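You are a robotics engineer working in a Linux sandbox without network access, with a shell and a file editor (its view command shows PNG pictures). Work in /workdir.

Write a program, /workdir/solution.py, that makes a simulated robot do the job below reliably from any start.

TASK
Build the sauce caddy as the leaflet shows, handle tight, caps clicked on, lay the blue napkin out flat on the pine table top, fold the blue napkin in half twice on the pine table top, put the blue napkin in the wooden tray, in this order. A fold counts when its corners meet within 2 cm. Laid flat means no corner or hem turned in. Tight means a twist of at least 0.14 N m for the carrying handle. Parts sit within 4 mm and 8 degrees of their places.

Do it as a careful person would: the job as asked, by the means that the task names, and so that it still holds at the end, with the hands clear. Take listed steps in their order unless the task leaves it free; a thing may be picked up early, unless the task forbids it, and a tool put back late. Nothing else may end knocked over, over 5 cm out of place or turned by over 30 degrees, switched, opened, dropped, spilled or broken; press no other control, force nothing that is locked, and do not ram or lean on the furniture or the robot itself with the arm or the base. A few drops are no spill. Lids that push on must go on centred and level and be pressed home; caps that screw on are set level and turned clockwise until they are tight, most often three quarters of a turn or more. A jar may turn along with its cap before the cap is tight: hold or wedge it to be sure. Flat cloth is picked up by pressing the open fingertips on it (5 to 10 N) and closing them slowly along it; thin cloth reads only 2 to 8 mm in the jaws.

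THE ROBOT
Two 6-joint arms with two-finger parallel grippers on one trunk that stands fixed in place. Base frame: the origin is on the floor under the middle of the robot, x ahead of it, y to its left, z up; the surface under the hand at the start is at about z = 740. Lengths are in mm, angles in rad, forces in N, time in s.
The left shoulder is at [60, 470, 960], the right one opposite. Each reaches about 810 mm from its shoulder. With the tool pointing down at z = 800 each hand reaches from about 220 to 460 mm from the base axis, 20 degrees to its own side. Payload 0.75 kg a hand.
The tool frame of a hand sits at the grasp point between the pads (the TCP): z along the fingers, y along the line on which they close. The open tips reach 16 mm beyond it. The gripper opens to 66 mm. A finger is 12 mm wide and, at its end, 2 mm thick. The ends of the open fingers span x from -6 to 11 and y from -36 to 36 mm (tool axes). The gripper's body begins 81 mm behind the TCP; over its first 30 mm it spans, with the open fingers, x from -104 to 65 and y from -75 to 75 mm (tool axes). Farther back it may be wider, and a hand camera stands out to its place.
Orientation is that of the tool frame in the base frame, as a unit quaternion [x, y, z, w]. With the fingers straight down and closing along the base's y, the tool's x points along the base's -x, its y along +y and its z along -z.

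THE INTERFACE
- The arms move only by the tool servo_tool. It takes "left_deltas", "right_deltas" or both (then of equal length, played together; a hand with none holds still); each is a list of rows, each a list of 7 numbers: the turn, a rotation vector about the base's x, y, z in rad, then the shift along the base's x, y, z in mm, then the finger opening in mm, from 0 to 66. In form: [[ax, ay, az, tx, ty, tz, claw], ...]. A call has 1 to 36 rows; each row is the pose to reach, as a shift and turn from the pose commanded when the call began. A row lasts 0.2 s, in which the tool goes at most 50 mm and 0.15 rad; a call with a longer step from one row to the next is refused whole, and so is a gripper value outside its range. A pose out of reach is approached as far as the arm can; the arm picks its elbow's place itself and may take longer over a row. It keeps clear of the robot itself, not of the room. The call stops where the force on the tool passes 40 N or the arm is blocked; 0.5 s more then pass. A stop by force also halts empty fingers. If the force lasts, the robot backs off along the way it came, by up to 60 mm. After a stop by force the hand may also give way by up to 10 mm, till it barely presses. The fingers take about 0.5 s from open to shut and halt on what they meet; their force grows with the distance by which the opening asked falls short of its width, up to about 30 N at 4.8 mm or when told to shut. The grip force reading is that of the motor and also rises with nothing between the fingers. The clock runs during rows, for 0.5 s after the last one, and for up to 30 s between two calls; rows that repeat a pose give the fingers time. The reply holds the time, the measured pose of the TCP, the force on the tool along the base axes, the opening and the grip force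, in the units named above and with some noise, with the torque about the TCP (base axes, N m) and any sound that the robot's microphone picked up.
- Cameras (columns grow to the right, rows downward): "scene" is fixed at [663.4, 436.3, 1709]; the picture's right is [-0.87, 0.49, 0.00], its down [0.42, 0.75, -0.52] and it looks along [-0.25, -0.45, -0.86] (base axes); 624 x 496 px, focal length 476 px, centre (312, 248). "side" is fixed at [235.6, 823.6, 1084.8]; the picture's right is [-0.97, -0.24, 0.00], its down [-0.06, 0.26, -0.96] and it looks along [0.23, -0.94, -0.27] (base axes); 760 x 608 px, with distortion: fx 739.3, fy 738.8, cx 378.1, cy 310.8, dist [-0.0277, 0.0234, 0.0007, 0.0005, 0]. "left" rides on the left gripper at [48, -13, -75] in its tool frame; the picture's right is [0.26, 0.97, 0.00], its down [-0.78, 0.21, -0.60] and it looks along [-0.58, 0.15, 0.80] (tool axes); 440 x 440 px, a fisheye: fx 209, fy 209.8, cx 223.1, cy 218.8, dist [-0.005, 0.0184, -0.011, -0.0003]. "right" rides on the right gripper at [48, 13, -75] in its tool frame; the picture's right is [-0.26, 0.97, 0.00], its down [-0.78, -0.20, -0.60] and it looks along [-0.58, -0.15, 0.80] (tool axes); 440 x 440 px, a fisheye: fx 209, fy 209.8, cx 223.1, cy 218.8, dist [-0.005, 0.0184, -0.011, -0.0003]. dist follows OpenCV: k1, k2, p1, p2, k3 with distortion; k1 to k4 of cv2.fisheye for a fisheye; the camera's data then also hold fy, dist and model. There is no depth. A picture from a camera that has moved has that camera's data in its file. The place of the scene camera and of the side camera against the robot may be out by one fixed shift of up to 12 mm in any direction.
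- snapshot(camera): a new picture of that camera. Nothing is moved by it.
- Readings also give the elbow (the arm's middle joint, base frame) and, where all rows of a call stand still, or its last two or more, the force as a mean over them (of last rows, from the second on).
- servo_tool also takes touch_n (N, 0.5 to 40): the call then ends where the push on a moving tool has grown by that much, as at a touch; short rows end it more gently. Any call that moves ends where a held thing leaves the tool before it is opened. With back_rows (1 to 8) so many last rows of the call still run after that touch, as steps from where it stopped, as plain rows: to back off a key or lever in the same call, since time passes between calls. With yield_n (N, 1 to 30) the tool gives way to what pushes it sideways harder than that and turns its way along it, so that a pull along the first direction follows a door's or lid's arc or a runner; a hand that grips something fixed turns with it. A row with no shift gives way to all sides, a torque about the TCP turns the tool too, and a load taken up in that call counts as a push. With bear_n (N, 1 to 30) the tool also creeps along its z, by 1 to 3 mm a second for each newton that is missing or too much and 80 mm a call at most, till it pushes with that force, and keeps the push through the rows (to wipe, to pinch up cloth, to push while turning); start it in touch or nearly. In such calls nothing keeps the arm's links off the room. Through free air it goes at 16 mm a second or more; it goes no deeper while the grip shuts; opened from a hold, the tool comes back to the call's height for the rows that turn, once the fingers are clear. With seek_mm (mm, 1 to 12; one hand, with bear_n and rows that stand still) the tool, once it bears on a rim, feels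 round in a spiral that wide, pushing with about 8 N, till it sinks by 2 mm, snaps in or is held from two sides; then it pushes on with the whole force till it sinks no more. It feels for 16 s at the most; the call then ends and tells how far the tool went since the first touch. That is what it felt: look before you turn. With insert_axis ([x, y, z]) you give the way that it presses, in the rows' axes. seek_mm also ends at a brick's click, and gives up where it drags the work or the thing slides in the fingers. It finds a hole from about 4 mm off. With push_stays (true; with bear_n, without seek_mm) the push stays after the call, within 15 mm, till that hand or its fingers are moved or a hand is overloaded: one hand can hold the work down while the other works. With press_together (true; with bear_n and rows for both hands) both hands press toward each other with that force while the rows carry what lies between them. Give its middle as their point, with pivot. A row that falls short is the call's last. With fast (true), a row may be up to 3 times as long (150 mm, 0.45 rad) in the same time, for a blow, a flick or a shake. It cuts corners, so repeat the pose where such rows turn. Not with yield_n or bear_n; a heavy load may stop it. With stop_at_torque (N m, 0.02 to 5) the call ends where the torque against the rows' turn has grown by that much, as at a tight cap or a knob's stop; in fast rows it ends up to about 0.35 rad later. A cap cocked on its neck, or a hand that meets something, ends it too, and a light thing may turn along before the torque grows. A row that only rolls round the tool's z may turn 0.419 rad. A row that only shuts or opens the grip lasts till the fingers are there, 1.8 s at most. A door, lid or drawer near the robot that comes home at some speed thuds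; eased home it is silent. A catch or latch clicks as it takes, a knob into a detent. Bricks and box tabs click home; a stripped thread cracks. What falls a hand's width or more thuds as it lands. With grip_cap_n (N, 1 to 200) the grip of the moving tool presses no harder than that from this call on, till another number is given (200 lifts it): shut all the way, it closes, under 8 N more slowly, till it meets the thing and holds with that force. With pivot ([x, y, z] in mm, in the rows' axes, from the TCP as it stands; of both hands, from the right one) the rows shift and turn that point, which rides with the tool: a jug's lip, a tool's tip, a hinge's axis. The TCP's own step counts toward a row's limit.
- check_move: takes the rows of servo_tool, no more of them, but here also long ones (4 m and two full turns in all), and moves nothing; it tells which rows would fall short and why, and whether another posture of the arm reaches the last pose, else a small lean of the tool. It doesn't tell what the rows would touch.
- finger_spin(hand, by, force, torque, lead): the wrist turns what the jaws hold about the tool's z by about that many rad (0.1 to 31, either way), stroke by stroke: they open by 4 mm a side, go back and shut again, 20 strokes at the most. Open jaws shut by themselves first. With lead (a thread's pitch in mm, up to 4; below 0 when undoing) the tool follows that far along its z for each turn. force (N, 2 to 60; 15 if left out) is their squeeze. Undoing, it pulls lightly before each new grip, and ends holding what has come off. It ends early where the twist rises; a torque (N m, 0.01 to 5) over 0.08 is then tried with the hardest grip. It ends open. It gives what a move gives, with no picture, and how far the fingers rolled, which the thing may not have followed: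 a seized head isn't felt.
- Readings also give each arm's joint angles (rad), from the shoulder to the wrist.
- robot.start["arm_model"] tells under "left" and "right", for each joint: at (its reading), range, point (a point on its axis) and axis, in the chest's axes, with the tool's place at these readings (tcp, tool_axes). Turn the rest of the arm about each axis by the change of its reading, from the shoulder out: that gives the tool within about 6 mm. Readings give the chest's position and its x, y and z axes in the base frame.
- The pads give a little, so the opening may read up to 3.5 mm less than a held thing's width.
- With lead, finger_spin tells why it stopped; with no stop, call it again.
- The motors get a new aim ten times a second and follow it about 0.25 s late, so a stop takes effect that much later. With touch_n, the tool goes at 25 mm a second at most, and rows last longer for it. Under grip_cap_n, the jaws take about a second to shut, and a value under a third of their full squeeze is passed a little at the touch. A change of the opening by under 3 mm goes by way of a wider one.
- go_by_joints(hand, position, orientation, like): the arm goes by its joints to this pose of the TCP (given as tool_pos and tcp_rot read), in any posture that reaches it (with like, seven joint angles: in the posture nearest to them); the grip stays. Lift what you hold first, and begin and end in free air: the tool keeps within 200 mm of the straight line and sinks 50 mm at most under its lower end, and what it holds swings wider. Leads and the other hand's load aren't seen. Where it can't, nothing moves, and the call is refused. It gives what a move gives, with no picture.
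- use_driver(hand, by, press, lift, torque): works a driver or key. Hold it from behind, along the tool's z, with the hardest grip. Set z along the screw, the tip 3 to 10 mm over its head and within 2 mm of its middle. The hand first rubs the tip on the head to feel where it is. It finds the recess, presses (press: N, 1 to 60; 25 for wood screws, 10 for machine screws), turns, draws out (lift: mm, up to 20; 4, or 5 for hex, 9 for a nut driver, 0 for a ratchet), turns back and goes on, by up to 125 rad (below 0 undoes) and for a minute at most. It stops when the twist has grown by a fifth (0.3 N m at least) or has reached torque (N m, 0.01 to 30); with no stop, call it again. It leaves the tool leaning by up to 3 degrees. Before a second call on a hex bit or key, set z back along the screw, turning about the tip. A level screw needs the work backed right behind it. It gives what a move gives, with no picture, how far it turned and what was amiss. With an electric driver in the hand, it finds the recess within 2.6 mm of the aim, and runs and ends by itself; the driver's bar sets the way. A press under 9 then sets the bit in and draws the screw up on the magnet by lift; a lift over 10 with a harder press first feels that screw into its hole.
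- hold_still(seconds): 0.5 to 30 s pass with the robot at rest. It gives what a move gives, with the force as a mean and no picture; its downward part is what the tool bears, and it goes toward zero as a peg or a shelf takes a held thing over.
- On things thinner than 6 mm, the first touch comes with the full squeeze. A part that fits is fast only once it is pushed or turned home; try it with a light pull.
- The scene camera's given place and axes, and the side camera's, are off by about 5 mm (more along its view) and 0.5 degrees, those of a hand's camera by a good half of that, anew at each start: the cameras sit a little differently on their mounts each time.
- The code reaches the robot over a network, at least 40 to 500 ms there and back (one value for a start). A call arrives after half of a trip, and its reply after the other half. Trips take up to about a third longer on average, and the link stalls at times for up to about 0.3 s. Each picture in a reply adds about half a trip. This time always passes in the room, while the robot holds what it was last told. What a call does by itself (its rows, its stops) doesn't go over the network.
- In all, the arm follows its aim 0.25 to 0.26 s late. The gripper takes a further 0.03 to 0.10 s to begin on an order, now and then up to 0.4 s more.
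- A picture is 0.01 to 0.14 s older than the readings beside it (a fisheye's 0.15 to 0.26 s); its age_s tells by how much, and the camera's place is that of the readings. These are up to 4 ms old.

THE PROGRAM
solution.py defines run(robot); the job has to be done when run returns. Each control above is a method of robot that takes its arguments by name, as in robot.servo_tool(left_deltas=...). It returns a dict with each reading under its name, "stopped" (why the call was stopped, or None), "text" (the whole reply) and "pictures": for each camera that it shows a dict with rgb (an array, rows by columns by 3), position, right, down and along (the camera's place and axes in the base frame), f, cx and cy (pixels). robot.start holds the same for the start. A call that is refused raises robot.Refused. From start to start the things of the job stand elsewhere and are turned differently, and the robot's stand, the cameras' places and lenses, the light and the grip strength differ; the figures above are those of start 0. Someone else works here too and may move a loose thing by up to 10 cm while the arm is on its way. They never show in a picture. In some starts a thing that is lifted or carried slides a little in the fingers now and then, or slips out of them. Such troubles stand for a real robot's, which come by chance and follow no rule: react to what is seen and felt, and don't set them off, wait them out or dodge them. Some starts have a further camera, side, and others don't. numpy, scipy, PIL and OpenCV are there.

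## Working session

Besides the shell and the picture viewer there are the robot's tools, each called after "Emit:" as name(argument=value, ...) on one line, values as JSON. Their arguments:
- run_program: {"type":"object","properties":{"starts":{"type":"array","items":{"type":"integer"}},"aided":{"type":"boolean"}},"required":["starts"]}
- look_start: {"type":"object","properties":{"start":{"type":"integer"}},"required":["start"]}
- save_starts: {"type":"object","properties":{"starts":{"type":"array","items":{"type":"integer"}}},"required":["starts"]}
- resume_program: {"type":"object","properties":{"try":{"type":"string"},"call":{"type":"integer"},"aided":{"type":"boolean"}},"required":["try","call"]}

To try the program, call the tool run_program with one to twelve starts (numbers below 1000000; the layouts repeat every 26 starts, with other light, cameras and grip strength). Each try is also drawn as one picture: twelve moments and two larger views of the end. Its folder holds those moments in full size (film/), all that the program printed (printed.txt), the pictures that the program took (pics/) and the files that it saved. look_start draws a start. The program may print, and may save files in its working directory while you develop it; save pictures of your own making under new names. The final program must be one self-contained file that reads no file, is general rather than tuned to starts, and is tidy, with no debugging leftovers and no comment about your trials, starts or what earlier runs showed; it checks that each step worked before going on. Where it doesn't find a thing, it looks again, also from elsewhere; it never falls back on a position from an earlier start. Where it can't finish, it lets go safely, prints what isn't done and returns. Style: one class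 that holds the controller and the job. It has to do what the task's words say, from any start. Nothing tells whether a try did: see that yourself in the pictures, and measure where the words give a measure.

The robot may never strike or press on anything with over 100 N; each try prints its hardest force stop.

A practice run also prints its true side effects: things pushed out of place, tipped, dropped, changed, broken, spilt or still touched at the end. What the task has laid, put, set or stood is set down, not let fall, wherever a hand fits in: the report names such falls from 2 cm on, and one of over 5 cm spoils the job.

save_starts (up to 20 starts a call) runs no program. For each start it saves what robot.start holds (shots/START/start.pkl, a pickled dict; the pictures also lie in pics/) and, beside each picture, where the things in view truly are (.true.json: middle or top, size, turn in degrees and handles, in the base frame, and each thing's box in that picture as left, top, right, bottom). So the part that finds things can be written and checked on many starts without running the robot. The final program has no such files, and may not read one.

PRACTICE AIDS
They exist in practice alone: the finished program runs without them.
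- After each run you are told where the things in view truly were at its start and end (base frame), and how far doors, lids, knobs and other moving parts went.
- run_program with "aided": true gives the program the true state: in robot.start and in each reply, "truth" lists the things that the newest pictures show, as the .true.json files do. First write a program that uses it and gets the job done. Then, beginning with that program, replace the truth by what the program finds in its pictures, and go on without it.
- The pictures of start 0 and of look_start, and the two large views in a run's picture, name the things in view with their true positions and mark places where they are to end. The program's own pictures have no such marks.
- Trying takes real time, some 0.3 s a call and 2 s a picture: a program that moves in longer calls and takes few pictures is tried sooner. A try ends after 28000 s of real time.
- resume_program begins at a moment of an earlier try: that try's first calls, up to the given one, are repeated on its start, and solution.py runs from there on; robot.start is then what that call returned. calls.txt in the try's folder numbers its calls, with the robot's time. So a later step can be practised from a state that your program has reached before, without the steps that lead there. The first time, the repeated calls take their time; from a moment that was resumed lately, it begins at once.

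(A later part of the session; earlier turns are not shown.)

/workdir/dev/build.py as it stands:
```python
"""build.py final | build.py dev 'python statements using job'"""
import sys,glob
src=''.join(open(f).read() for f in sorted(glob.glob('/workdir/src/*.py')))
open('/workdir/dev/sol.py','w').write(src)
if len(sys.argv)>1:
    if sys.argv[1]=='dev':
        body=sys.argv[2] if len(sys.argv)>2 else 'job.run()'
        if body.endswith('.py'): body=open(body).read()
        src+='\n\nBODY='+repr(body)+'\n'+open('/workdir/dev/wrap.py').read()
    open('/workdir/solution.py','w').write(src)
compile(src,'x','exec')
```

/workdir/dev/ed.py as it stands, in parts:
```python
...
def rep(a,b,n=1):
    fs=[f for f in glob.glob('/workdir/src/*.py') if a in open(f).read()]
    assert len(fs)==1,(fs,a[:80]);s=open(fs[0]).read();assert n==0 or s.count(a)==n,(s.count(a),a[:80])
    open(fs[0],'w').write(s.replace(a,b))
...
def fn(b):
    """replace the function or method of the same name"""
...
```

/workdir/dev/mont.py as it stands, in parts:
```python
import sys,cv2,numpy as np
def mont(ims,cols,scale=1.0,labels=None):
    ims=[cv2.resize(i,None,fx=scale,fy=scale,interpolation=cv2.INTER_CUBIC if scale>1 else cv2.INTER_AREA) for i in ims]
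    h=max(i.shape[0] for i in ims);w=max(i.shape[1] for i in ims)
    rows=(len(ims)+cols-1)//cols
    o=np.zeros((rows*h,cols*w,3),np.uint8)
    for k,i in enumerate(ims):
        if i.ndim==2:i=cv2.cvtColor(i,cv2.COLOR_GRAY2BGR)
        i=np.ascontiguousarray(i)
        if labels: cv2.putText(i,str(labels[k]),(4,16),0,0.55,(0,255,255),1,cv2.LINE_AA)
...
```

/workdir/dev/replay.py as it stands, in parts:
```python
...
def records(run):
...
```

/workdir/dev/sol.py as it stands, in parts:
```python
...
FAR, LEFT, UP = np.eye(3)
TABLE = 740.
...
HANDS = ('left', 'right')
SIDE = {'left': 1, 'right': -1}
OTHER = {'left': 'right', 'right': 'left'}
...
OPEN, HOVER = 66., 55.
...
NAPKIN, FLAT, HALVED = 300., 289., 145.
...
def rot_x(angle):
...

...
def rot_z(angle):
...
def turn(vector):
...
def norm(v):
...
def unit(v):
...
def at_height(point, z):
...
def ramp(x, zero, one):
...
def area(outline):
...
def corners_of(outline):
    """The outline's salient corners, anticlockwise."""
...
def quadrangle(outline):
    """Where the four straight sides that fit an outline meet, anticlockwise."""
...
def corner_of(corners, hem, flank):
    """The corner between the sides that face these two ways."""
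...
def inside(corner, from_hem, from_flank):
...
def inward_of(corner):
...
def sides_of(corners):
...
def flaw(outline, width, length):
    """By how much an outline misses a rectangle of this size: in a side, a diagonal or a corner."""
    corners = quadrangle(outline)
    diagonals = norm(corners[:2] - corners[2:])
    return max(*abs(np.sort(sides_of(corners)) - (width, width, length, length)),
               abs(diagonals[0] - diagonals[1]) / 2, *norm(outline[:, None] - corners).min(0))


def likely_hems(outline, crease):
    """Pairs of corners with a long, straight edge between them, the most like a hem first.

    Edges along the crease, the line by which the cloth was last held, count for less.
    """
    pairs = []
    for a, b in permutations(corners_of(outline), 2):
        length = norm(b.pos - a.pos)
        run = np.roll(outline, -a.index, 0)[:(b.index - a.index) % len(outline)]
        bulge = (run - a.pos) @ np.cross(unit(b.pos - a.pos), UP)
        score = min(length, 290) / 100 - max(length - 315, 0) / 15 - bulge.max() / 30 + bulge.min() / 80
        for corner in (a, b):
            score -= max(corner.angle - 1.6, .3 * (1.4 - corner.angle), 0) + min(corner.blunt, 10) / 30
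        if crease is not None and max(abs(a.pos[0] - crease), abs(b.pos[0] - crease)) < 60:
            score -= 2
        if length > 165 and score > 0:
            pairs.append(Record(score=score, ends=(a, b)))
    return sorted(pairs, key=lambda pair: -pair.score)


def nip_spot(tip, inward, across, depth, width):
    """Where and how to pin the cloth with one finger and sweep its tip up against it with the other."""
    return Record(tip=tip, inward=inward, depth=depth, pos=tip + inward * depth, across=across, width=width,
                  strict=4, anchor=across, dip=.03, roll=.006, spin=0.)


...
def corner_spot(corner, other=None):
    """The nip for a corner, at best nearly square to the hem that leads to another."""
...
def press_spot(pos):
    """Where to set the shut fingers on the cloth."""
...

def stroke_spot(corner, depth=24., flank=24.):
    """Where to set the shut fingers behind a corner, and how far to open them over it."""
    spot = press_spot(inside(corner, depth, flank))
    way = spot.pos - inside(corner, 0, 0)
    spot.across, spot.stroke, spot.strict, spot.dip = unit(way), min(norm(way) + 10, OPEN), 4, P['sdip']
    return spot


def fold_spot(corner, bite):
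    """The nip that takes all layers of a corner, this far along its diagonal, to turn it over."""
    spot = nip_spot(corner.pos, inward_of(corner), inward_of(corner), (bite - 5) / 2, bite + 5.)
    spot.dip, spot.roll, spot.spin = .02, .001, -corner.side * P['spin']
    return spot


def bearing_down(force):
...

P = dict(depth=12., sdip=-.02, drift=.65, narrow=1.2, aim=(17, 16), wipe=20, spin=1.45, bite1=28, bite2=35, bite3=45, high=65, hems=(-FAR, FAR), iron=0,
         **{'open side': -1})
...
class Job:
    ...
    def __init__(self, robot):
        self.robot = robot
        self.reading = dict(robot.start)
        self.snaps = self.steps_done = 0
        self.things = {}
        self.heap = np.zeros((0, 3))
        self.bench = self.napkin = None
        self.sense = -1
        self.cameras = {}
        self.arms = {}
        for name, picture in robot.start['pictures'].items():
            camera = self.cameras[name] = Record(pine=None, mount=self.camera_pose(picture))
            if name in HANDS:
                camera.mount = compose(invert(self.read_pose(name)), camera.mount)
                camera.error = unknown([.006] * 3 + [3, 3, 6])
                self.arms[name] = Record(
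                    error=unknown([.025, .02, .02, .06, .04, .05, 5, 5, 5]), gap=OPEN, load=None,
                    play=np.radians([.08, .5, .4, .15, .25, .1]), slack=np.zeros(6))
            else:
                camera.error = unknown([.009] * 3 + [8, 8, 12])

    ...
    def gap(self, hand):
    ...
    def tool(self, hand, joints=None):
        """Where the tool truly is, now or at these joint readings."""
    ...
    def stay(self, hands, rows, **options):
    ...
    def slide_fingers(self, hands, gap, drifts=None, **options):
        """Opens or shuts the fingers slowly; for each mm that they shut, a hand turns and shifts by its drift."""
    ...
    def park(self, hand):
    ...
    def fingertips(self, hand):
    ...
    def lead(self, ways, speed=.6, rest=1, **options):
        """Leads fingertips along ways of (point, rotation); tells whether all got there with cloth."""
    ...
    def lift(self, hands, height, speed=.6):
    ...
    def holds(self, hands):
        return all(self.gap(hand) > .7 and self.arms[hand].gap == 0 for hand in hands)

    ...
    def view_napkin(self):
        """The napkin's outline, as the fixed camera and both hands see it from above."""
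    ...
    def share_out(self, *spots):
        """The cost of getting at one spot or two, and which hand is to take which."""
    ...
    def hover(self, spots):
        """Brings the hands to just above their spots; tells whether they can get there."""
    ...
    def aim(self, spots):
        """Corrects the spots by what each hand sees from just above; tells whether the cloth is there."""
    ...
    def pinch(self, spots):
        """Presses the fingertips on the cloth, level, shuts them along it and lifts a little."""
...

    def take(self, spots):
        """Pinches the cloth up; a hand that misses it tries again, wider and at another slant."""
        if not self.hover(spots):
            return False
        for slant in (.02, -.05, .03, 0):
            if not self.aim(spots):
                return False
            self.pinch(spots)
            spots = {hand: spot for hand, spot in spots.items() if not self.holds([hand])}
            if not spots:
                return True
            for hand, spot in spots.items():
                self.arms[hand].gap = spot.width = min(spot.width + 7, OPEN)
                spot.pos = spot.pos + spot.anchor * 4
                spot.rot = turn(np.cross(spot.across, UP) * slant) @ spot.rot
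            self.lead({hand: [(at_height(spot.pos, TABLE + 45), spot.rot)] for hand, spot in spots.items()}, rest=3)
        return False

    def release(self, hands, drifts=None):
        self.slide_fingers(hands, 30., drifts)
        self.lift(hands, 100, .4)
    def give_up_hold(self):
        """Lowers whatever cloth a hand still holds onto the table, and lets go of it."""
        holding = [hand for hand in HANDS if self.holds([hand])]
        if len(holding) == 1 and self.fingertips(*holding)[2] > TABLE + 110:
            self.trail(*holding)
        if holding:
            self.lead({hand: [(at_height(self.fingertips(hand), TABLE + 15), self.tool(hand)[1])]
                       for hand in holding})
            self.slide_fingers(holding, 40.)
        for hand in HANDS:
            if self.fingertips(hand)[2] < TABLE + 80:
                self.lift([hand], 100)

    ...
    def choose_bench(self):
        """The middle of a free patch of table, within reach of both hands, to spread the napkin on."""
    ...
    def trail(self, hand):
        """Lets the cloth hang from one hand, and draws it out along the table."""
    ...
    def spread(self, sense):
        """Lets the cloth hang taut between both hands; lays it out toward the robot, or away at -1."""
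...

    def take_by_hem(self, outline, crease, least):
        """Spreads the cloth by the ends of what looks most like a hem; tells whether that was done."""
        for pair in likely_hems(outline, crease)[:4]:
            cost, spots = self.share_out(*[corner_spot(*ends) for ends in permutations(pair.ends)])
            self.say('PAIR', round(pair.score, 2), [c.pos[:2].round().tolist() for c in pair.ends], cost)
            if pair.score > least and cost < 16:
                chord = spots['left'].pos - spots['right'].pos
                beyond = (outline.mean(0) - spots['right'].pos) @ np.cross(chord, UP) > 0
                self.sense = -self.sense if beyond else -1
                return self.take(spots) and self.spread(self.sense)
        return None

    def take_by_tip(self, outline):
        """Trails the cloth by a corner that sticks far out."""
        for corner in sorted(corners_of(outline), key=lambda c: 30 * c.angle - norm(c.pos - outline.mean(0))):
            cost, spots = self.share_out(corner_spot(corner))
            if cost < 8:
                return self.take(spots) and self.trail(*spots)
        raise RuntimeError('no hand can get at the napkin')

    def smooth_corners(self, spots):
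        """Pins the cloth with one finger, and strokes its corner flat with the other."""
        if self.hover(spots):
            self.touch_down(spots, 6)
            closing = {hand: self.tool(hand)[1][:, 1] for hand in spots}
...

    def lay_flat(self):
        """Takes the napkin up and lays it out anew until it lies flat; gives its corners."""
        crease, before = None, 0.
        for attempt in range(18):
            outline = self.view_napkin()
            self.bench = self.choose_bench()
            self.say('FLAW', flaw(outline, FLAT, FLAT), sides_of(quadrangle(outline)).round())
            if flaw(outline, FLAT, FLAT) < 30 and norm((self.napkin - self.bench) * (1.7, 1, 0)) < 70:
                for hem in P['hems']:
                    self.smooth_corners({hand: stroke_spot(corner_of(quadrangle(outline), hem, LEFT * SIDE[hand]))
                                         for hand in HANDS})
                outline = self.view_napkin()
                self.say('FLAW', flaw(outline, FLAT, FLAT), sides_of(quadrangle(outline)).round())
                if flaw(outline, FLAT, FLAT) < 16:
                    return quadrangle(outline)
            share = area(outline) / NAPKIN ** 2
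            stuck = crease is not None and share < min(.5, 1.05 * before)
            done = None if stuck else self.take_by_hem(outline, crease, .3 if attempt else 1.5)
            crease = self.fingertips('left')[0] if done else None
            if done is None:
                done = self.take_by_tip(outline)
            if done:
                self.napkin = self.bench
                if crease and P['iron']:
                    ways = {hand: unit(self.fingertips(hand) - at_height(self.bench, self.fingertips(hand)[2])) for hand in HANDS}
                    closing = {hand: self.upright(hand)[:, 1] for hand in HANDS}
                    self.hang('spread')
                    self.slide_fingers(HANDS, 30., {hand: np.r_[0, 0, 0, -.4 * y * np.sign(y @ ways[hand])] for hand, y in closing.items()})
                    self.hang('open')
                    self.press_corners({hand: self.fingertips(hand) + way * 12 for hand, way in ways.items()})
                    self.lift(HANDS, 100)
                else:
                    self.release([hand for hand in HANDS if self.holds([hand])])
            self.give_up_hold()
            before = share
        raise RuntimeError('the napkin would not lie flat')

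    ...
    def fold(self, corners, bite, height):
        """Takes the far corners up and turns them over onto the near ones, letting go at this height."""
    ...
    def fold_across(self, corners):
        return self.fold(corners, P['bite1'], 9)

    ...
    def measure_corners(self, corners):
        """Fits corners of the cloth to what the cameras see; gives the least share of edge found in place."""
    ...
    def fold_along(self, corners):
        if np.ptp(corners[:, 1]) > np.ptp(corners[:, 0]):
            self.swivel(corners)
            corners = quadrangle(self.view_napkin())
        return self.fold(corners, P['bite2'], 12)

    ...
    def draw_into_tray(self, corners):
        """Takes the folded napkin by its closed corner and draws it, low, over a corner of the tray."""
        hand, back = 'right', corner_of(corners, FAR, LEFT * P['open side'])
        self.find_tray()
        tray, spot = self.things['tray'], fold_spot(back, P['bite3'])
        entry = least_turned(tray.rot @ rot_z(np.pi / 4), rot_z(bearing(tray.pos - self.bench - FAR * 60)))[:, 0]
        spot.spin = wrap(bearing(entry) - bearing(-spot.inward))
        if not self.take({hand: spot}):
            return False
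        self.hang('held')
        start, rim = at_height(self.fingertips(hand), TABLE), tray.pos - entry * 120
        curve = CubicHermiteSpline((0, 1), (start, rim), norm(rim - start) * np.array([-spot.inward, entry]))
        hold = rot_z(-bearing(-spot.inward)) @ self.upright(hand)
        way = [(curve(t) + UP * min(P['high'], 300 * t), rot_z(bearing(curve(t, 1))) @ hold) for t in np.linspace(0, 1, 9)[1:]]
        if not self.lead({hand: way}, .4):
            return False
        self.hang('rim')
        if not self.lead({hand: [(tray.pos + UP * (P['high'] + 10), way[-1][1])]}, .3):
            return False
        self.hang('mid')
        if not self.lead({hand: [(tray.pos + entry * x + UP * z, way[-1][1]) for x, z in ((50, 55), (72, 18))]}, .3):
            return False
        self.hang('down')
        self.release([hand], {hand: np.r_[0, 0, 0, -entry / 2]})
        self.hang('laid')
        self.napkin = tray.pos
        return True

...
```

```bash
cd /workdir; cat src/70_planning.py; cat src/30_room.py
```

```text
    # ------------------------------------------------------------ planning

    def arm_spheres(self, hand, track, gap=None):
        """Spheres that cover the arm and its load, for each set of joint angles."""
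        arm = self.arms[hand]
        body = hand_spheres(hand, self.gap(hand) if gap is None else gap)
        for thing in self.carried(hand) if gap is None else ():
            pos, rot = compose(invert(self.tool(hand)), (thing.pos, thing.rot))
            spheres = thing_spheres(thing)
            body = np.vstack([body, np.c_[spheres[:, :3] @ rot.T + pos, spheres[:, 3]]])
        centres = []
        for q in track:
            elbow, wrist, rot = arm_frames(hand, q + arm.error.value[:6])
            centres.append(np.vstack([(body[:, :3] + UP * HAND_LENGTH) @ rot.T + wrist,
                                      np.linspace(elbow, wrist, 6)]))
        return np.array(centres) + arm.error.value[6:], np.r_[body[:, 3], [48] * 6]

    def clearance(self, hand, track, gap=None, ignore=()):
        """How far the arm keeps from everything; given a gap, as if empty and the other parked."""
        centres, radii = self.arm_spheres(hand, track, gap)
        room = centres[..., 2] - TABLE + np.where(radii < 8, 30, 0)
        room = np.minimum(room, norm((centres - SHOULDER[hand])[..., :2]) - 90
                          + 3 * np.maximum(centres[..., 2] - SHOULDER[hand][2], 0))
        room = np.minimum(room, block_distance(centres[..., ::2] - STAND))
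        skipped = [thing.name for thing in (*ignore, *self.carried(hand))]
        for thing in self.things.values():
            if thing.pos is not None and thing.name not in skipped:
                room = np.minimum(room, distance_to(thing, centres))
        if len(self.heap):
            room = np.minimum(room, KDTree(self.heap).query(centres, distance_upper_bound=120)[0] - 4)
        if gap is None:
            others, sizes = self.arm_spheres(OTHER[hand], [self.joints(OTHER[hand])])
            for centre, size in zip(others[0][sizes > 10], sizes[sizes > 10]):
                room = np.minimum(room, norm(centres - centre) - size - 10)
        return (room - radii).min(1)

    def apart(self, tracks):
        """How far the arms keep from each other on tracks that they follow together."""
        if len(tracks) < 2:
            return np.inf
        (a, size_a), (b, size_b) = [self.arm_spheres(hand, track[::-2], OPEN) for hand, track in tracks.items()]
        return (norm(a[:, :, None] - b[:, None]) - size_a[:, None] - size_b).min()

    def swing_to(self, poses, **options):
        """Swings one arm or both to their poses, on a way as wide as keeps them apart."""
        direct = {hand: self.swing(hand, pose) for hand, pose in poses.items()}
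        bow = np.outer(np.sin(np.linspace(0, np.pi, 25)).clip(0) ** .7, np.eye(6)[0])
        choices = [{hand: list(track - width * bow) for hand, track in direct.items()} for width in (0, .1, .2, .3)]
        self.follow(max(choices, key=lambda tracks: min(round(self.apart(tracks), 0), 40)), **options)

    def awkwardness(self, hand, poses, gap, headroom=0., ignore=()):
        """A cost for each pose, which is come at from above; infinite where it can't be taken."""
        joints = np.array([[self.joints_for(hand, raised(pose, height))
                            for height in np.linspace(0, headroom, 3 if headroom else 1)]
                           for pose in poses])
        cost = np.full(len(poses), np.inf)
        fine = within_limits(joints).all(1)
        if fine.any():
            q = joints[fine]
            room = self.clearance(hand, q.reshape(-1, 6), gap, ignore).reshape(len(q), -1).min(1)
            cost[fine] = (np.where(room > 1, 4 * np.exp(-room.clip(0) / 8), np.inf)
                          + 1.5 * ramp(q[:, :, 2].min(1), 1.1, .5) ** 2 + 1.5 * ramp(abs(q[:, 0, 4]), .6, 0) ** 2
                          + ramp(q[:, 0, 1], 1.1, 1.2) + .3 * q[:, 0, 3] ** 2 + .04 * q[:, 0, 5] ** 2)
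        return cost

    def overhead(self, hand, pose, z):
        """The pose raised to a height, and drawn in as far as the arm's reach demands."""
        pos = at_height(pose[0], max(z, pose[0][2]))
        least_bend = JOINT_LOW[2] - .05 + .4 * ramp(pos[2] - pose[0][2], 60, 120)
        for _ in range(20):
            if self.joints_for(hand, (pos, pose[1]))[2] > least_bend:
                break
            pos = pos + 12 * unit((SHOULDER[hand] - pos) * (1, 1, 0))
        return pos, pose[1]

    def travel(self, hand, pose, speed=1.):
        for _ in range(4):
            self.follow({hand: self.way_to(hand, pose)}, speed, rest=2)
            if norm(self.tool(hand)[0] - pose[0]) < 30:
                return
        raise RuntimeError(f'the {hand} arm does not get to where it is sent')

    def way_to(self, hand, pose):
        """A track to a pose in free air that keeps clear of everything."""
        ways = []
        for z in (0, 880, 920, 960, 1000, 1050, 1100, 1160):
            track = self.line(hand, [self.overhead(hand, self.tool(hand), z)])
            top = self.joints_for(hand, self.overhead(hand, pose, z))
            track += list(np.linspace(track[-1], top, 30)) + self.line(hand, [pose], top)
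            room = self.clearance(hand, track)
            ways.append((min(room[12:44].min(), 30), -z, track))
            if ways[-1][0] == 30:
                break
        return max(ways)[2]

    def park(self, hand):
        if norm(self.tool(hand)[0] - self.rest_pose(hand)[0]) > 40:
            self.travel(hand, self.rest_pose(hand))

    def best_grasp(self, hand, thing, pose, tilt, gap, ignore=()):
        """The cost and heading of the best grasp at this tilt, were the thing at this pose."""
        headings = bearing((pose[0] - SHOULDER[hand]) @ pose[1]) * (pose[1][2, 2] > .9) + np.arange(24) * np.pi / 12
        cost = self.awkwardness(hand, [grasp_on(thing, pose, heading, tilt) for heading in headings],
                                gap, HOVER, [thing, *ignore])
        return cost.min(), headings[cost.argmin()]

    def grasp_costs(self, hand, thing, pose, play, tilts=TILTS):
        gap = min(OPEN, grasp_of(thing)[2] + play)
        return np.array([self.best_grasp(hand, thing, pose, tilt, gap, self.mates(thing, pose))[0]
                         + (.5 if tilt >= 0 else 1.5) * abs(tilt) for tilt in tilts])

    def mates(self, thing, pose):
        """The part that the thing is joined to, if the pose is its seat."""
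        return [thing.base] if norm(pose[0] - self.seat(thing)[0]) < 1 else []

    def viewpoint(self, target, places):
        """The hand and pose, with the camera at one of the places, from which to see a point best."""
        options = []
        for hand in self.empty_hands():
            poses, penalties = [], []
            for place, heading, tilt in product(places, np.arange(12) * np.pi / 6, (0, .35, .7)):
                rot = pointing(heading, tilt)
                off_axis = np.arccos(unit(target - place) @ rot[:, 2])
                if off_axis < .3 or (off_axis < .75 and -.3 < unit(target - place) @ rot[:, 0] < .05):
                    poses.append((place - rot @ self.cameras[hand].mount[0], rot))
                    penalties.append(off_axis + norm(target - place) / 300
                                     + norm(place - self.tool(hand)[0]) / 1500)
            if poses:
                cost = self.awkwardness(hand, [raised(pose, -20) for pose in poses], OPEN, 20) + penalties
                options.append((cost.min(), hand, poses[cost.argmin()]))
        cost, hand, pose = min(options, default=(np.inf, None, None))
        return (hand, pose) if np.isfinite(cost) else None

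    def look_at(self, target, places):
        """The views of a point from the best of the places: one, or none if no hand gets there."""
        found = self.viewpoint(target, places)
        if not found:
            return []
        hand, pose = found
        self.park(OTHER[hand])
        self.arms[hand].gap = OPEN
        self.travel(hand, pose)
        return [self.look(hand)]

# ---------------------------------------------------------------- room to move

def hand_spheres(hand, gap):
    """Spheres (x, y, z, radius) that cover the gripper, in the tool frame."""
    spheres = [(-12, 0, -112, 34), (-75, 0, -116, 28), (-97, 0, -116, 28), (0, 0, -150, 42),
               (0, 0, -200, 45), (53, -13 * SIDE[hand], -84, 17), (20, 0, -92, 16)]
    spheres += [(x, y * half, -90, 19) for x, half in ((0, 62), (-22, 40)) for y in np.linspace(-1, 1, 7)]
    for z, y, radius, xs in ((12, 1, 4, (0, 7)), (0, 4.5, 5, (-3, 3, 8)), (-14, 8.5, 7, (-6, 8)),
                             (-29, 14, 11, (-9, 12)), (-48, 17, 13, (-13, 16)), (-66, 17, 13, (-14, 14))):
        spheres += [(x, side * (gap / 2 + y), z, radius) for x in xs for side in (-1, 1)]
    return np.array(spheres, float)


def thing_spheres(thing):
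    if thing.kind == 'caddy':
        return np.c_[grid(UP * 22, 50, 50, 25), np.full(25, 22)]
    return np.array([(0, 0, z, radius) for radius, low, high in CYLINDERS[thing.kind]
                     for z in np.linspace(low + radius, max(low + radius, high - radius / 2), 4)])


def block_distance(excess):
    return norm(np.maximum(excess, 0)) + np.minimum(excess.max(-1), 0)


def distance_to(thing, points):
    local = (points - thing.pos) @ thing.rot
    x, y, z = np.moveaxis(local, -1, 0)
    if thing.kind == 'table':
        return BOX['table'][0] - x
    if thing.kind == 'leaflet':
        face = (z * LEAFLET_LEAN - x * LEAFLET_HEIGHT) / np.hypot(LEAFLET_LEAN, LEAFLET_HEIGHT)
        depth = np.max([face, x - LEAFLET_DEPTH, z - LEAFLET_HEIGHT], 0)
        return block_distance(np.stack([depth, abs(y) - LEAFLET_HALF], -1)) - 8
    if thing.kind == 'tray':
        half, _, top = BOX['tray']
        return block_distance(np.stack([abs(np.maximum(abs(x), abs(y)) - half + 3) - 3, z - top], -1))
    if thing.kind == 'caddy':
        return block_distance(abs(local) - BOX['caddy'])
    return np.min([block_distance(np.stack([np.hypot(x, y) - radius, np.maximum(low - z, z - high)], -1))
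                   for radius, low, high in CYLINDERS[thing.kind]], 0)


def room_among(things, points):
    """How far places on the table are from its edges and from the things."""
    return np.min([(BOX['table'] - abs(points - thing.pos))[..., :2].min(-1) - 10 if thing.kind == 'table'
                   else distance_to(thing, points + UP * 10) for thing in things if thing.pos is not None], 0)


def hull_points(thing):
    if thing.kind in BOX:
        local = np.vstack([grid(UP * z, 1, 1, .5) for z in (0, 1)]) * BOX[thing.kind]
    else:
        local = np.vstack([ring(radius, z, 12) for radius, z in PROFILE[thing.kind]])
    return local @ thing.rot.T + thing.pos


def raised(pose, height):
    return pose[0] + UP * height, pose[1]


def pinch_pose(point, rot):
    """The tool's pose with its fingertips on the table."""
    return at_height(point, TABLE + 5 * abs(rot[2, 0])) - rot @ FINGERTIP, rot


def grasp_of(thing):
    return (FALLEN_GRASP if thing.fall else GRASP)[thing.kind]


def grasp_on(thing, pose, heading, tilt):
    """The tool's pose for gripping a round thing that has this pose."""
    height, between_pads, _ = grasp_of(thing)
    rot = pointing(heading, tilt)
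    return compose(pose, (UP * height - rot @ between_pads, rot))
```

```bash
cd /workdir/dev; cat > cm.py <<'E'
from replay import *
for d in sorted(glob.glob(f'/workdir/runs/{int(sys.argv[1]):03d}_start*')):
    if sys.argv[2:] and d.split('start')[1] not in sys.argv[2:]:continue
    last={};b=[int(l.split()[0]) for l in open(d+'/log.txt') if 'BUILT' in l]
    for n,(c,k,r) in enumerate(records(d)):
        for t in r.get('truth',[]):
            if t['name']=='blue napkin' or 'centre' not in t:continue
            p=np.array(t['centre'][:2]+[t.get('yaw',0)],float)
            if t['name'] in last and b and n>b[0] and norm(p-last[t['name']][1])>3:print(d[-9:],t['name'],last[t['name']],n,p)
            last[t['name']]=(n,p)
E
python3 cm.py 88; python3 cm.py 80; python3 cm.py 79
```

```text
_start190 wooden tray (391, array([ 377., -354.,  -91.])) 392 [ 383. -355.  -92.]
9_start60 wooden tray (155, array([ 377., -354.,  -91.])) 156 [ 376. -360.  -90.]
9_start60 sauce caddy (158, array([366., 274.,  13.])) 159 [360. 273.   9.]
```

```bash
cd /workdir/dev; python3 - <<'E'
from replay import *
for s in(60,190):
  last=None
  for n,(c,k,r) in enumerate(records(f'/workdir/runs/088_start{s}')):
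    for t in r.get('truth',[]):
        if t['name']=='sauce caddy' and t['centre']!=last:print(s,n,t['centre'],t['yaw']);last=t['centre']
E
cat ../src/10_geometry.py | head -75; tail -5 ../runs/088_start60/log.txt | cut -c1-200; ls ../runs/088_start60 | grep -v top_
```

```text
60 0 [387.0, 189.0, 760.0] 14.0
60 30 [326.0, 176.0, 760.0] 16.0
60 31 [296.0, 248.0, 760.0] 30.0
190 0 [387.0, 189.0, 760.0] 14.0
190 30 [387.0, 252.0, 760.0] 16.0
190 31 [381.0, 275.0, 760.0] 13.0
"""Builds the sauce caddy, then spreads the napkin, folds it twice and lays it in the tray.

Lengths are in mm and angles in rad. A pose is a position and a rotation matrix in the base
frame. The arms and cameras are calibrated against the things on the table at the start, and
every thing is looked at again just before and after it is handled.
"""
from itertools import permutations, product
from types import SimpleNamespace as Record

import cv2
import numpy as np
from scipy.interpolate import CubicHermiteSpline
from scipy.ndimage import gaussian_filter1d, minimum_filter1d
from scipy.spatial import KDTree
from scipy.spatial.transform import Rotation

FAR, LEFT, UP = np.eye(3)
TABLE = 740.
GAMMA = 1.9

STEPS = ('build the sauce caddy', 'lay the napkin flat', 'fold it in half', 'fold it in half again',
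         'put it in the tray')

# The robot.
HANDS = ('left', 'right')
SIDE = {'left': 1, 'right': -1}
OTHER = {'left': 'right', 'right': 'left'}
SHOULDER = {hand: np.array([60., 470. * SIDE[hand], 960.]) for hand in HANDS}
UPPER_ARM, CRANK, FOREARM, HAND_LENGTH = 305.94, 0.1974, 300., 199.7
JOINT_LOW = np.array([-2.9, -1.7, 0.52, -2.9, -1.7, -2.9])
JOINT_HIGH = np.array([2.9, 1.205, 2.9, 2.9, 2.08, 2.9])
STAND = np.array([130., 860.])  # The x and z of the upper front edge of what the arms stand on.
WRIST_STIFFNESS = 16.  # N m for each rad.
OPEN, HOVER = 66., 55.
FINGERTIP = np.array([3.7, 0., 16.])
TILTS = np.array([0, .15, .3, .45, .6, .7, .8, .9, 1., 1.2, 1.45, -.15, -.3, -.5])
# The inner and outer edge of the shut finger on the tool's +y side: (outward along y, tip, root).
FINGER_EDGES = [(-1, (-2.7, .15, 12), (-19.7, 5, -35)), (1, (9.35, 2.85, 12), (14.7, 14.65, -15))]
# The left hand's first views: its place, the spot it points at, its heading. The right mirrors it.
SURVEY = [(330, 540, 1090, 430, 440, -.3), (500, 600, 1040, 520, 420, -1.4),
          (540, 340, 1020, 530, 290, -2.2), (390, 380, 980, 400, 240, -.4),
          (320, 230, 1110, 450, 170, -.2), (400, 50, 1050, 500, -20, -.5),
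          (410, 100, 990, 450, 190, 1.), (470, 310, 1010, 620, 300, 0.)]

# The things. Round ones are given by their outline, as (radius, height) from the foot up.
PROFILE = {
    'bottle': [(20.5, 0), (22.5, 2), (22.5, 72), (12, 83), (12, 93.5), (10.5, 95)],
    'cap': [(15.6, 0), (15.8, 14), (5, 15), (2.3, 32)],
    'salt': [(20.5, 0), (22.5, 2), (22.5, 69), (17, 74.5), (8, 76)],
    'handle': [(12, 0), (12, 12), (6, 13), (6, 114), (10, 114), (15, 120), (15, 136), (10, 142)],
}
CYLINDERS = {'bottle': [(22.5, 0, 78), (12, 78, 95)], 'cap': [(16, 0, 14), (5, 14, 32)],
             'salt': [(22.5, 0, 76)], 'handle': [(12, 0, 12), (6, 12, 114), (15, 114, 142)]}
# Where each part is gripped: the height on it, that point's place in the tool frame, the width there.
GRASP = {'bottle': (90., (3, 0, 11), 24.), 'cap': (8., (3, 0, 11), 32.),
         'salt': (62., (3, 0, 9), 45.), 'handle': (128., (0, 0, 4), 30.)}
# The tilts at which fallen parts come to rest, and where they are gripped then.
FALLS = {'bottle': [1.571], 'cap': [1.571, 2.2], 'salt': [1.571], 'handle': [1.546]}
FALLEN_GRASP = {'bottle': (58., (3, 0, 6), 45.), 'cap': (8., (3, 0, 9), 32.),
                'salt': (56., (3, 0, 6), 45.), 'handle': (75., (3, 0, 7), 12.)}
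CAP_TILTS = (-.6, .85)  # The tool's tilts at which it can set a cap on the table.
BOX = {'caddy': (68., 68., 28.), 'tray': (110., 110., 22.), 'table': (350., 700., 0.)}
WELL_OFFSET, WELL_RADIUS, WELL_FLOOR = 36., 23.4, 8.
CAP_SEAT = 84.
NAPKIN, FLAT, HALVED = 300., 289., 145.
LEAFLET_HALF, LEAFLET_LEAN, LEAFLET_HEIGHT, LEAFLET_DEPTH = 210., 152., 265., 193.
SAUCES = ('green', 'yellow', 'red')
# The leaflet's plan, seen from above with the caddy's brass plate toward -y.
WELL_OF = {'red': (-1, 1), 'yellow': (1, 1), 'green': (-1, -1), 'white': (1, -1)}


# ---------------------------------------------------------------- geometry

def rot_x(angle):
    c, s = np.cos(angle), np.sin(angle)
    outline = self.view_napkin()
  File "<string>", line 32, in v
KeyError: 'time'

270 t558 END real 1124 cpu 32
calls.txt
film
film.png
log.txt
ol.pkl
pics
printed.txt
rec.pkl
solution.py
states.pkl
```

```bash
cd /workdir/dev; cp -r ../src src_bak16; cat ed.py; cat traced.txt; cat > e.py <<'E'
from ed import *
N='85_napkin.py';C='25_cloth.py'
rep(N,"self.gap(hand) > .7 and","self.gap(hand) > .5 and")
fn(N,'take','''    def take(self, spots):
        """Pinches the cloth up; a hand that misses it tries again, wider and at another slant."""
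        if not self.hover(spots):
            return False
        missing = spots
        for slant in (.02, -.04, .03, 0):
            if not self.aim(missing):
                return False
            self.pinch(missing)
            self.say('NIP', [(spot.roll, spot.width, self.holds([hand])) for hand, spot in missing.items()])
            missing = {hand: spot for hand, spot in spots.items() if not self.holds([hand])}
            if not missing:
                return True
            for hand, spot in missing.items():
                self.arms[hand].gap = spot.width = min(spot.width + 7, OPEN)
                spot.pos, spot.roll = spot.pos + spot.anchor * 4, .007 - spot.roll
                spot.rot = turn(np.cross(spot.across, UP) * slant) @ spot.rot
            self.lead({hand: [(at_height(spot.pos, TABLE + 45), spot.rot)] for hand, spot in missing.items()}, rest=3)
        return False
''')
rep(N,"""            self.trail(*holding)
""","""            self.arms[OTHER[holding[0]]].gap = OPEN
            self.park(OTHER[holding[0]])
            self.trail(*holding)
""")
fn(N,'take_by_hem','''    def take_by_hem(self, outline, least, turn_over):
        """Spreads the cloth by the ends of what looks most like a hem; tells whether there was one."""
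        for pair in likely_hems(outline, self.crease)[:4]:
            cost, spots = self.share_out(*[corner_spot(*ends) for ends in permutations(pair.ends)])
            self.say('PAIR', round(pair.score, 2), [c.pos[:2].round().tolist() for c in pair.ends], cost)
            if pair.score > least and cost < 16:
                break
        else:
            return False
        chord = spots['left'].pos - spots['right'].pos
        sense = np.sign((outline.mean(0) - spots['right'].pos) @ np.cross(chord, UP))
        if turn_over is None:
            turn_over = sense > 0 and self.crease < self.bench[0]
        self.crease = np.inf
        self.say('OVER', turn_over)
        if self.take(spots) and self.spread(-sense if turn_over else sense):
            self.napkin, self.crease = self.bench, self.fingertips('left')[0]
            if turn_over:
                self.uncurl(dict.fromkeys(HANDS, sense * FAR * 28), 4)
            else:
                self.release(HANDS)
        return True
''')
fn(N,'take_by_tip','''    def take_by_tip(self, outline):
        """Trails the cloth by a corner that sticks far out."""
        self.crease = np.inf
        for corner in sorted(corners_of(outline), key=lambda c: 30 * c.angle - norm(c.pos - outline.mean(0))):
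            cost, spots = self.share_out(corner_spot(corner))
            if cost < 8:
                if self.take(spots) and self.trail(*spots):
                    self.napkin = self.bench
                    self.release(spots)
                return
        raise RuntimeError('no hand can get at the napkin')
''')
fn(N,'lay_flat','''    def lay_flat(self):
        """Takes the napkin up and lays it out anew until it lies flat; gives its corners."""
        self.crease, before, tolerance = np.inf, 0., 13.5
        for attempt in range(18):
            outline, turn_over = self.view_napkin(), None
            self.bench = self.choose_bench()
            share = area(outline) / NAPKIN ** 2
            self.say('FLAW', unevenness(outline), sides_of(quadrangle(outline)).round(), chamfers(outline).round(), share)
            if share > .8:
                turn_over = False
            if share > .8 and norm((self.napkin - self.bench) * (1.7, 1, 0)) < 70:
                for hem in (-FAR, FAR):
                    self.smooth_corners({hand: stroke_spot(outline, hem, LEFT * SIDE[hand]) for hand in HANDS})
                outline = self.view_napkin()
                self.say('FLAW', unevenness(outline), sides_of(quadrangle(outline)).round(), chamfers(outline).round())
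                if unevenness(outline) < tolerance:
                    return quadrangle(outline)
                turn_over, tolerance = chamfers(outline).max() > 17, min(tolerance + 1, 17)
            stuck = self.crease < np.inf and share < min(.5, 1.05 * before)
            if stuck or not self.take_by_hem(outline, .3 if attempt else 1.5, turn_over):
                self.take_by_tip(outline)
            self.give_up_hold()
            before = share
        raise RuntimeError('the napkin would not lie flat')
''')
fn(N,'fold','''    def fold(self, corners, bite, thickness):
        """Takes the far corners up and turns them over onto the near ones."""
        def ways(*stations):
            ends = {hand: inside(targets[hand], inset, inset) for hand, inset in insets.items()}
            chord = ends['left'] - ends['right']
            excess = unit(chord) * max(norm(chord) - span, 0)
            ends = {hand: end - excess * (SIDE[hand] - (span < HALVED)) / 2 for hand, end in ends.items()}
            return {hand: [(at_height(start + (ends[hand] - start) * share, TABLE + z),
                            rot_x(-SIDE[hand] * .25 * ramp(span, 200, 120) * ramp(z, -5, 50))
                            @ rot_z(spots[hand].spin * min(1, 1.2 * share)) @ spots[hand].rot)
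                           for share, z in stations] for hand, start in starts.items()}

        spots = {hand: fold_spot(corner_of(corners, FAR, LEFT * SIDE[hand]), bite) for hand in HANDS}
        targets = {hand: corner_of(corners, -FAR, LEFT * SIDE[hand]) for hand in HANDS}
        if not self.take(spots):
            return False
        self.hang('held')
        starts = {hand: self.fingertips(hand) for hand in HANDS}
        insets = {hand: .62 * (spot.width - 5) for hand, spot in spots.items()}
        width = max(norm(spots['left'].tip - spots['right'].tip), norm(targets['left'].pos - targets['right'].pos) - 4)
        span = width - sum(insets.values())
        if not self.lead(ways((.08, 50), (.25, 90), (.5, 108)), .4, rest=2):
            return False
        self.hang('up')
        self.measure_corners(targets.values())
        if not (self.lead(ways((.7, 88), (.9, 48), (.98, 24)), .35, rest=2)
                and self.lead(ways((1, thickness + 3)), .3)):
            return False
        self.hang('down')
        self.uncurl({hand: -inward_of(target) * (spots[hand].width - 5) for hand, target in targets.items()}, thickness)
        self.hang('off')
        self.napkin = corners.mean(0) - FAR * HALVED / 2
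        return True
''')
fn(N,'press_corners','''    def uncurl(self, tips, height):
        """Lets go of corners that were turned over, and brushes their curled tips out along these vectors."""
        self.slide_fingers(tips, 40.)
        self.hang('open')
        self.lead({hand: [(at_height(self.fingertips(hand) + unit(tip) * way, TABLE + height), self.tool(hand)[1])
                          for way in (8, norm(tip) + P['beyond'])] for hand, tip in tips.items()}, .25)
        self.hang('wiped')
        if P['iron']:
            self.stay(tips, 7, **bearing_down(5))
            self.hang('pressed')
        self.lift(tips, 100, .4)
''')
rep(N,"P['bite1'], 9)","P['bite1'], 5)")
rep(N,"P['bite2'], 12)","P['bite2'], 9)")
rep(N,"LEFT * P['open side']","-LEFT")
rep('50_motion.py',"        self.sense = -1\n","        self.crease = np.inf\n")
rep(C,"if crease is not None and max(","if max(")
rep(C,"""abs(diagonals[0] - diagonals[1]) / 2, *norm(outline[:, None] - corners).min(0))
""","""abs(diagonals[0] - diagonals[1]) / 2, *chamfers(outline))


def chamfers(outline):
    \"\"\"How far a four-sided outline falls short of each of its corners.\"\"\"
    return norm(outline[:, None] - quadrangle(outline)).min(0)


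def unevenness(outline):
    \"\"\"How much of a corner or hem is missing from the outline of the flat napkin.\"\"\"
    return max(*chamfers(outline), *abs(sides_of(quadrangle(outline)) - FLAT) / 2,
               .85 * (FLAT - area(outline) / FLAT))
""")
span(C,"def stroke_spot","def fold_spot",'''def stroke_spot(outline, hem, flank):
    """Where to set the shut fingers behind a corner, though it be turned in, and how far to open them."""
    corner = corner_of(quadrangle(outline), hem, flank)
    depth = np.clip(2 * norm(outline - corner.pos).min() + 12, 34, 64)
    spot = press_spot(corner.pos + inward_of(corner) * depth)
    spot.across, spot.stroke, spot.strict, spot.dip = inward_of(corner), min(depth + 10, OPEN), 4, P['sdip']
    return spot


''')
rep(C,"dip=.03, roll=.006, spin=0.)","dip=P['dip'], roll=P['roll'], spin=0.)")
s=open('../src/'+C).read();s=s[:s.index('P = dict')]+"P = dict(depth=12., sdip=-.02, drift=.65, spin=1.45, bite1=28, bite2=35, bite3=45, high=62, iron=0, beyond=22, dip=.03, roll=.006)\n\n\n";open('../src/'+C,'w').write(s)
E
python3 e.py; python3 build.py; grep -n "def stroke_spot" -A14 sol.py | head -30; cat q2.py
```

```text
import glob
def rep(a,b,n=1):
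    fs=[f for f in glob.glob('/workdir/src/*.py') if a in open(f).read()]
    assert len(fs)==1,(fs,a[:80]);s=open(fs[0]).read();assert n==0 or s.count(a)==n,(s.count(a),a[:80])
    open(fs[0],'w').write(s.replace(a,b))
def span(a,z,b):
    """replace from the start of a up to (not including) z"""
    fs=[f for f in glob.glob('/workdir/src/*.py') if a in open(f).read()]
    assert len(fs)==1,(fs,a[:80]);s=open(fs[0]).read();assert s.count(a)==1,a
    i=s.index(a);k=len(s) if z is None else s.index(z,i+len(a))
    open(fs[0],'w').write(s[:i]+b+s[k:])
def fn(b):
    """replace the function or method of the same name"""
    import re
    m=re.search(r'^( *)def (\w+)\(',b,re.M);ind,name=m.groups();a=f'\n{ind}def {name}('
    fs=[f for f in glob.glob('/workdir/src/*.py') if a in open(f).read()];assert len(fs)==1,(fs,name)
    s=open(fs[0]).read();i=s.index(a)+1
    e=re.search(r'\n\n+(?= {0,%d}\S)|\n*\Z'%len(ind),s[i:])
    open(fs[0],'w').write(s[:i]+b.strip('\n')+s[i+e.start():])
route way_up examine pick set_down look_at fit lower locate seated pinch spread trail hover fold take_by_tip give_up_hold make_room free_hands swivel take
 smooth_corners
737:def stroke_spot(corner, depth=24., flank=24.):
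738-    """Where to set the shut fingers behind a corner, and how far to open them over it."""
739-    spot = press_spot(inside(corner, depth, flank))
740-    way = spot.pos - inside(corner, 0, 0)
741-    spot.across, spot.stroke, spot.strict, spot.dip = unit(way), min(norm(way) + 10, OPEN), 4, P['sdip']
742-    return spot
743-
744-
745-def fold_spot(corner, bite):
746-    """The nip that takes all layers of a corner, this far along its diagonal, to turn it over."""
747-    spot = nip_spot(corner.pos, inward_of(corner), inward_of(corner), (bite - 5) / 2, bite + 5.)
748-    spot.dip, spot.roll, spot.spin = .02, .001, -corner.side * P['spin']
749-    return spot
750-
751-
from q import *
j=fake('079_start8',168);print(j.fold_across(box(275,565,-165,125)))
j=fake('079_start8',220);j.swivel(box(275,420,-165,125));j=fake('079_start8',233);print(j.fold_along(box(275,565,-92,52)))
for p in ((380,-355),(613,-305),(500,-500),(377,-480)):
    j=fake('079_start8',262);j.things['tray'].pos=np.array([*p,740.]);print(j.draw_into_tray(box(275,420,-92,52)))
j=fake('079_start8',220);j.look_past_arms=lambda h:j.hang('close');c=box(275,420,-165,125);j.view_corners({h:corner_of(c,-FAR,LEFT*SIDE[h]) for h in HANDS})
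j=fake('079_start8',220);j.look_past_arms=lambda h:j.hang('close');c=box(275,420,-92,52);j.view_corners({'left':corner_of(c,-FAR,LEFT)})Traceback (most recent call last):
  File "/workdir/dev/e.py", line 3, in <module>
    rep(N,"self.gap(hand) > .7 and","self.gap(hand) > .5 and")
    ~~~^^^^^^^^^^^^^^^^^^^^^^^^^^^^^^^^^^^^^^^^^^^^^^^^^^^^^^^
  File "/workdir/dev/ed.py", line 4, in rep
    assert len(fs)==1,(fs,a[:80]);s=open(fs[0]).read();assert n==0 or s.count(a)==n,(s.count(a),a[:80])
           ^^^^^^^^^^
AssertionError: ([], '85_napkin.py')
```

```bash
cd /workdir/dev; sed -i -E "s/^(rep|fn|span)\((N|C|'50_motion.py'),/\1(/" e.py; python3 e.py; python3 build.py; cat q.py; python3 q2.py 2>&1 | cut -c1-170 | head -70
```

```text
from replay import *
# dry run of the new steps with a kinematic fake robot
class Fake:
    class Refused(Exception):pass
    def __init__(s,j):s.j=j;s.n=0;s.pic={}
    def servo_tool(s,**k):
        r={'text':'','stopped':None,'t':s.j.reading['t']+1};s.n+=1
        for h in HANDS:
            if h+'_deltas' in k:
                row=np.array(k[h+'_deltas'][-1]);p,R=s.j.read_pose(h);p=p+row[3:6];R=turn(row[:3])@R
                if k.get('insert_axis')==[0,0,-1]:p[2]-=s.j.fingertips(h)[2]+row[5]-741
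                q=inverse(h,p,R,s.j.joints(h)[3])
                if not within_limits(q):print('LIMIT',h,q.round(2),p.round())
                r.update({h+'_tool_pos':p,h+'_tcp_rot':Rotation.from_matrix(R).as_quat(),h+'_finger_gap':max(row[6],2.),h+'_joint angles':[q[0],q[1],0,*q[2:]],h+'_moment':[0,0,0]})
        return r
def fake(run,n):
    j=at(run,n);j.robot=Fake(j);j.logfile='/dev/null';j.aim=lambda s:True;j.measure_corners=lambda c:1.;j.find_tray=lambda:0
    j.hang=lambda t:print(t,j.fingertips('left').round(),j.fingertips('right').round(),j.tool('left')[1][:,2].round(2),j.tool('right')[1][:,2].round(2),'apart',j.apart({h:[j.joints(h)] for h in HANDS}).round(),'clear',[j.clearance(h,[j.joints(h)],5.).round() for h in HANDS])
    return j
box=lambda x0,x1,y0,y1:np.array([[x0,y0,742],[x1,y0,742],[x1,y1,742],[x0,y1,742.]])
if __name__=='__main__':
    j=fake('079_start8',168);print(j.fold_across(box(275,565,-165,125)))
    j=fake('079_start8',220);j.swivel(box(300,445,-220,70));j=fake('079_start8',233);print(j.fold_along(box(275,565,-92,52)))
    for p in ((380,-355),(613,-305),(500,-500),(377,-480)):
        j=fake('079_start8',262);j.things['tray'].pos=np.array([*p,740.]);print(j.carry_to_tray(box(345,480,-85,60)))
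held [542. 103. 764.] [ 552. -142.  776.] [ 0.18 -0.25 -0.95] [ 0.1   0.16 -0.98] apart 108.0 clear [array([53.]), array([65.])]
up [413. 107. 842.] [ 417. -146.  839.] [-0.03 -0.28 -0.96] [-0.01  0.13 -0.99] apart 56.0 clear [array([121.]), array([121.])]
down [296. 104. 761.] [ 295. -144.  760.] [-0.18 -0.24 -0.95] [-0.09  0.13 -0.99] apart 89.0 clear [array([50.]), array([49.])]
open [290. 110. 761.] [ 290. -150.  760.] [-0.18 -0.24 -0.95] [-0.09  0.13 -0.99] apart 100.0 clear [array([50.]), array([49.])]
pressed [276. 124. 741.] [ 276. -165.  741.] [-0.18 -0.24 -0.95] [-0.09  0.12 -0.99] apart 128.0 clear [array([30.]), array([30.])]
off [278. 123. 844.] [ 278. -163.  844.] [-0.17 -0.24 -0.95] [-0.08  0.13 -0.99] apart 127.0 clear [array([104.]), array([110.])]
True
swivelled [543.  15. 741.] [309. -58. 741.] [ 0.28 -0.25 -0.93] [ 0.    0.03 -1.  ] apart 66.0 clear [array([25.]), array([31.])]
held [539.  24. 756.] [541. -63. 756.] [ 0.31 -0.38 -0.87] [ 0.31  0.39 -0.87] apart 12.0 clear [array([39.]), array([39.])]
up [413.  33. 841.] [414. -67. 841.] [-0.04 -0.66 -0.75] [-0.04  0.66 -0.75] apart 70.0 clear [array([117.]), array([118.])]
down [297.  29. 768.] [296. -61. 765.] [-0.29 -0.46 -0.84] [-0.29  0.45 -0.84] apart 25.0 clear [array([49.]), array([46.])]
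open [292.  35. 768.] [290. -67. 764.] [-0.29 -0.46 -0.84] [-0.29  0.45 -0.84] apart 36.0 clear [array([49.]), array([46.])]
pressed [275.  52. 741.] [276. -82. 741.] [-0.3  -0.45 -0.84] [-0.29  0.45 -0.84] apart 67.0 clear [array([22.]), array([22.])]
off [275.  53. 842.] [275. -84. 841.] [-0.29 -0.45 -0.84] [-0.29  0.45 -0.84] apart 70.0 clear [array([124.]), array([123.])]
True
held [ 284.  597. 1038.] [389. -54. 757.] [ 0.01 -0.01 -1.  ] [-0.03  0.07 -1.  ] apart 563.0 clear [array([232.]), array([47.])]
rim [ 284.  597. 1038.] [ 468. -277.  799.] [ 0.01 -0.01 -1.  ] [ 0.    0.04 -1.  ] apart 774.0 clear [array([232.]), array([39.])]
mid [ 284.  597. 1038.] [ 379. -356.  809.] [ 0.01 -0.01 -1.  ] [-0.   -0.01 -1.  ] apart 796.0 clear [array([232.]), array([99.])]
down [ 284.  597. 1038.] [ 323. -407.  748.] [ 0.01 -0.01 -1.  ] [-0.03 -0.01 -1.  ] apart 813.0 clear [array([232.]), array([33.])]
laid [ 284.  597. 1038.] [ 320. -415.  856.] [ 0.01 -0.01 -1.  ] [ 0.   -0.01 -1.  ] apart 820.0 clear [array([232.]), array([101.])]
True
held [ 284.  597. 1038.] [389. -54. 757.] [ 0.01 -0.01 -1.  ] [-0.03  0.07 -1.  ] apart 563.0 clear [array([232.]), array([47.])]
rim [ 284.  597. 1038.] [ 530. -226.  791.] [ 0.01 -0.01 -1.  ] [-0.01 -0.02 -1.  ] apart 738.0 clear [array([232.]), array([32.])]
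mid [ 284.  597. 1038.] [ 613. -306.  817.] [ 0.01 -0.01 -1.  ] [ 0. -0. -1.] apart 820.0 clear [array([232.]), array([12.])]
down [ 284.  597. 1038.] [ 667. -356.  774.] [ 0.01 -0.01 -1.  ] [ 0.18  0.03 -0.98] apart 854.0 clear [array([232.]), array([15.])]
laid [ 284.  597. 1038.] [ 674. -367.  876.] [ 0.01 -0.01 -1.  ] [ 0.26  0.05 -0.96] apart 846.0 clear [array([232.]), array([82.])]
True
held [ 284.  597. 1038.] [389. -54. 757.] [ 0.01 -0.01 -1.  ] [-0.03  0.07 -1.  ] apart 563.0 clear [array([232.]), array([47.])]
rim [ 284.  597. 1038.] [ 416. -422.  785.] [ 0.01 -0.01 -1.  ] [-0.02 -0.03 -1.  ] apart 825.0 clear [array([232.]), array([27.])]
mid [ 284.  597. 1038.] [ 500. -501.  817.] [ 0.01 -0.01 -1.  ] [ 0. -0. -1.] apart 869.0 clear [array([232.]), array([78.])]
down [ 284.  597. 1038.] [ 551. -552.  760.] [ 0.01 -0.01 -1.  ] [ 0.01 -0.   -1.  ] apart 914.0 clear [array([232.]), array([39.])]
laid [ 284.  597. 1038.] [ 561. -563.  874.] [ 0.01 -0.01 -1.  ] [ 0.03 -0.01 -1.  ] apart 902.0 clear [array([232.]), array([101.])]
True
held [ 284.  597. 1038.] [389. -54. 757.] [ 0.01 -0.01 -1.  ] [-0.03  0.07 -1.  ] apart 563.0 clear [array([232.]), array([47.])]
rim [ 284.  597. 1038.] [ 465. -404.  797.] [ 0.01 -0.01 -1.  ] [ 0.    0.03 -1.  ] apart 830.0 clear [array([232.]), array([37.])]
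mid [ 284.  597. 1038.] [ 375. -481.  810.] [ 0.01 -0.01 -1.  ] [-0.01 -0.01 -1.  ] apart 844.0 clear [array([232.]), array([58.])]
down [ 284.  597. 1038.] [ 320. -530.  749.] [ 0.01 -0.01 -1.  ] [-0.03  0.   -1.  ] apart 875.0 clear [array([232.]), array([4.])]
laid [ 284.  597. 1038.] [ 316. -541.  856.] [ 0.01 -0.01 -1.  ] [-0.   -0.01 -1.  ] apart 842.0 clear [array([232.]), array([84.])]
True
close [248. 154. 771.] [ 247. -194.  770.] [-0. -0. -1.] [ 0.  0. -1.] apart 149.0 clear [array([58.]), array([43.])]
close [248. 154. 771.] [ 247. -194.  770.] [-0. -0. -1.] [ 0.  0. -1.] apart 149.0 clear [array([58.]), array([43.])]
close [246.  87. 766.] [ 379. -252.  982.] [-0.01  0.02 -1.  ] [ 0.08  0.51 -0.86] apart 245.0 clear [array([55.]), array([218.])]Traceback (most recent call last):
  File "/workdir/dev/e.py", line 4, in <module>
    fn('take','''    def take(self, spots):
    ~~^^^^^^^^^^^^^^^^^^^^^^^^^^^^^^^^^^^^^
            """Pinches the cloth up; a hand that misses it tries again, wider and at another slant."""
            ^^^^^^^^^^^^^^^^^^^^^^^^^^^^^^^^^^^^^^^^^^^^^^^^^^^^^^^^^^^^^^^^^^^^^^^^^^^^^^^^^^^^^^^^^^
    ...<16 lines>...
            return False
            ^^^^^^^^^^^^
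    ''')
    ^^^^
TypeError: fn() takes 1 positional argument but 2 were given
```

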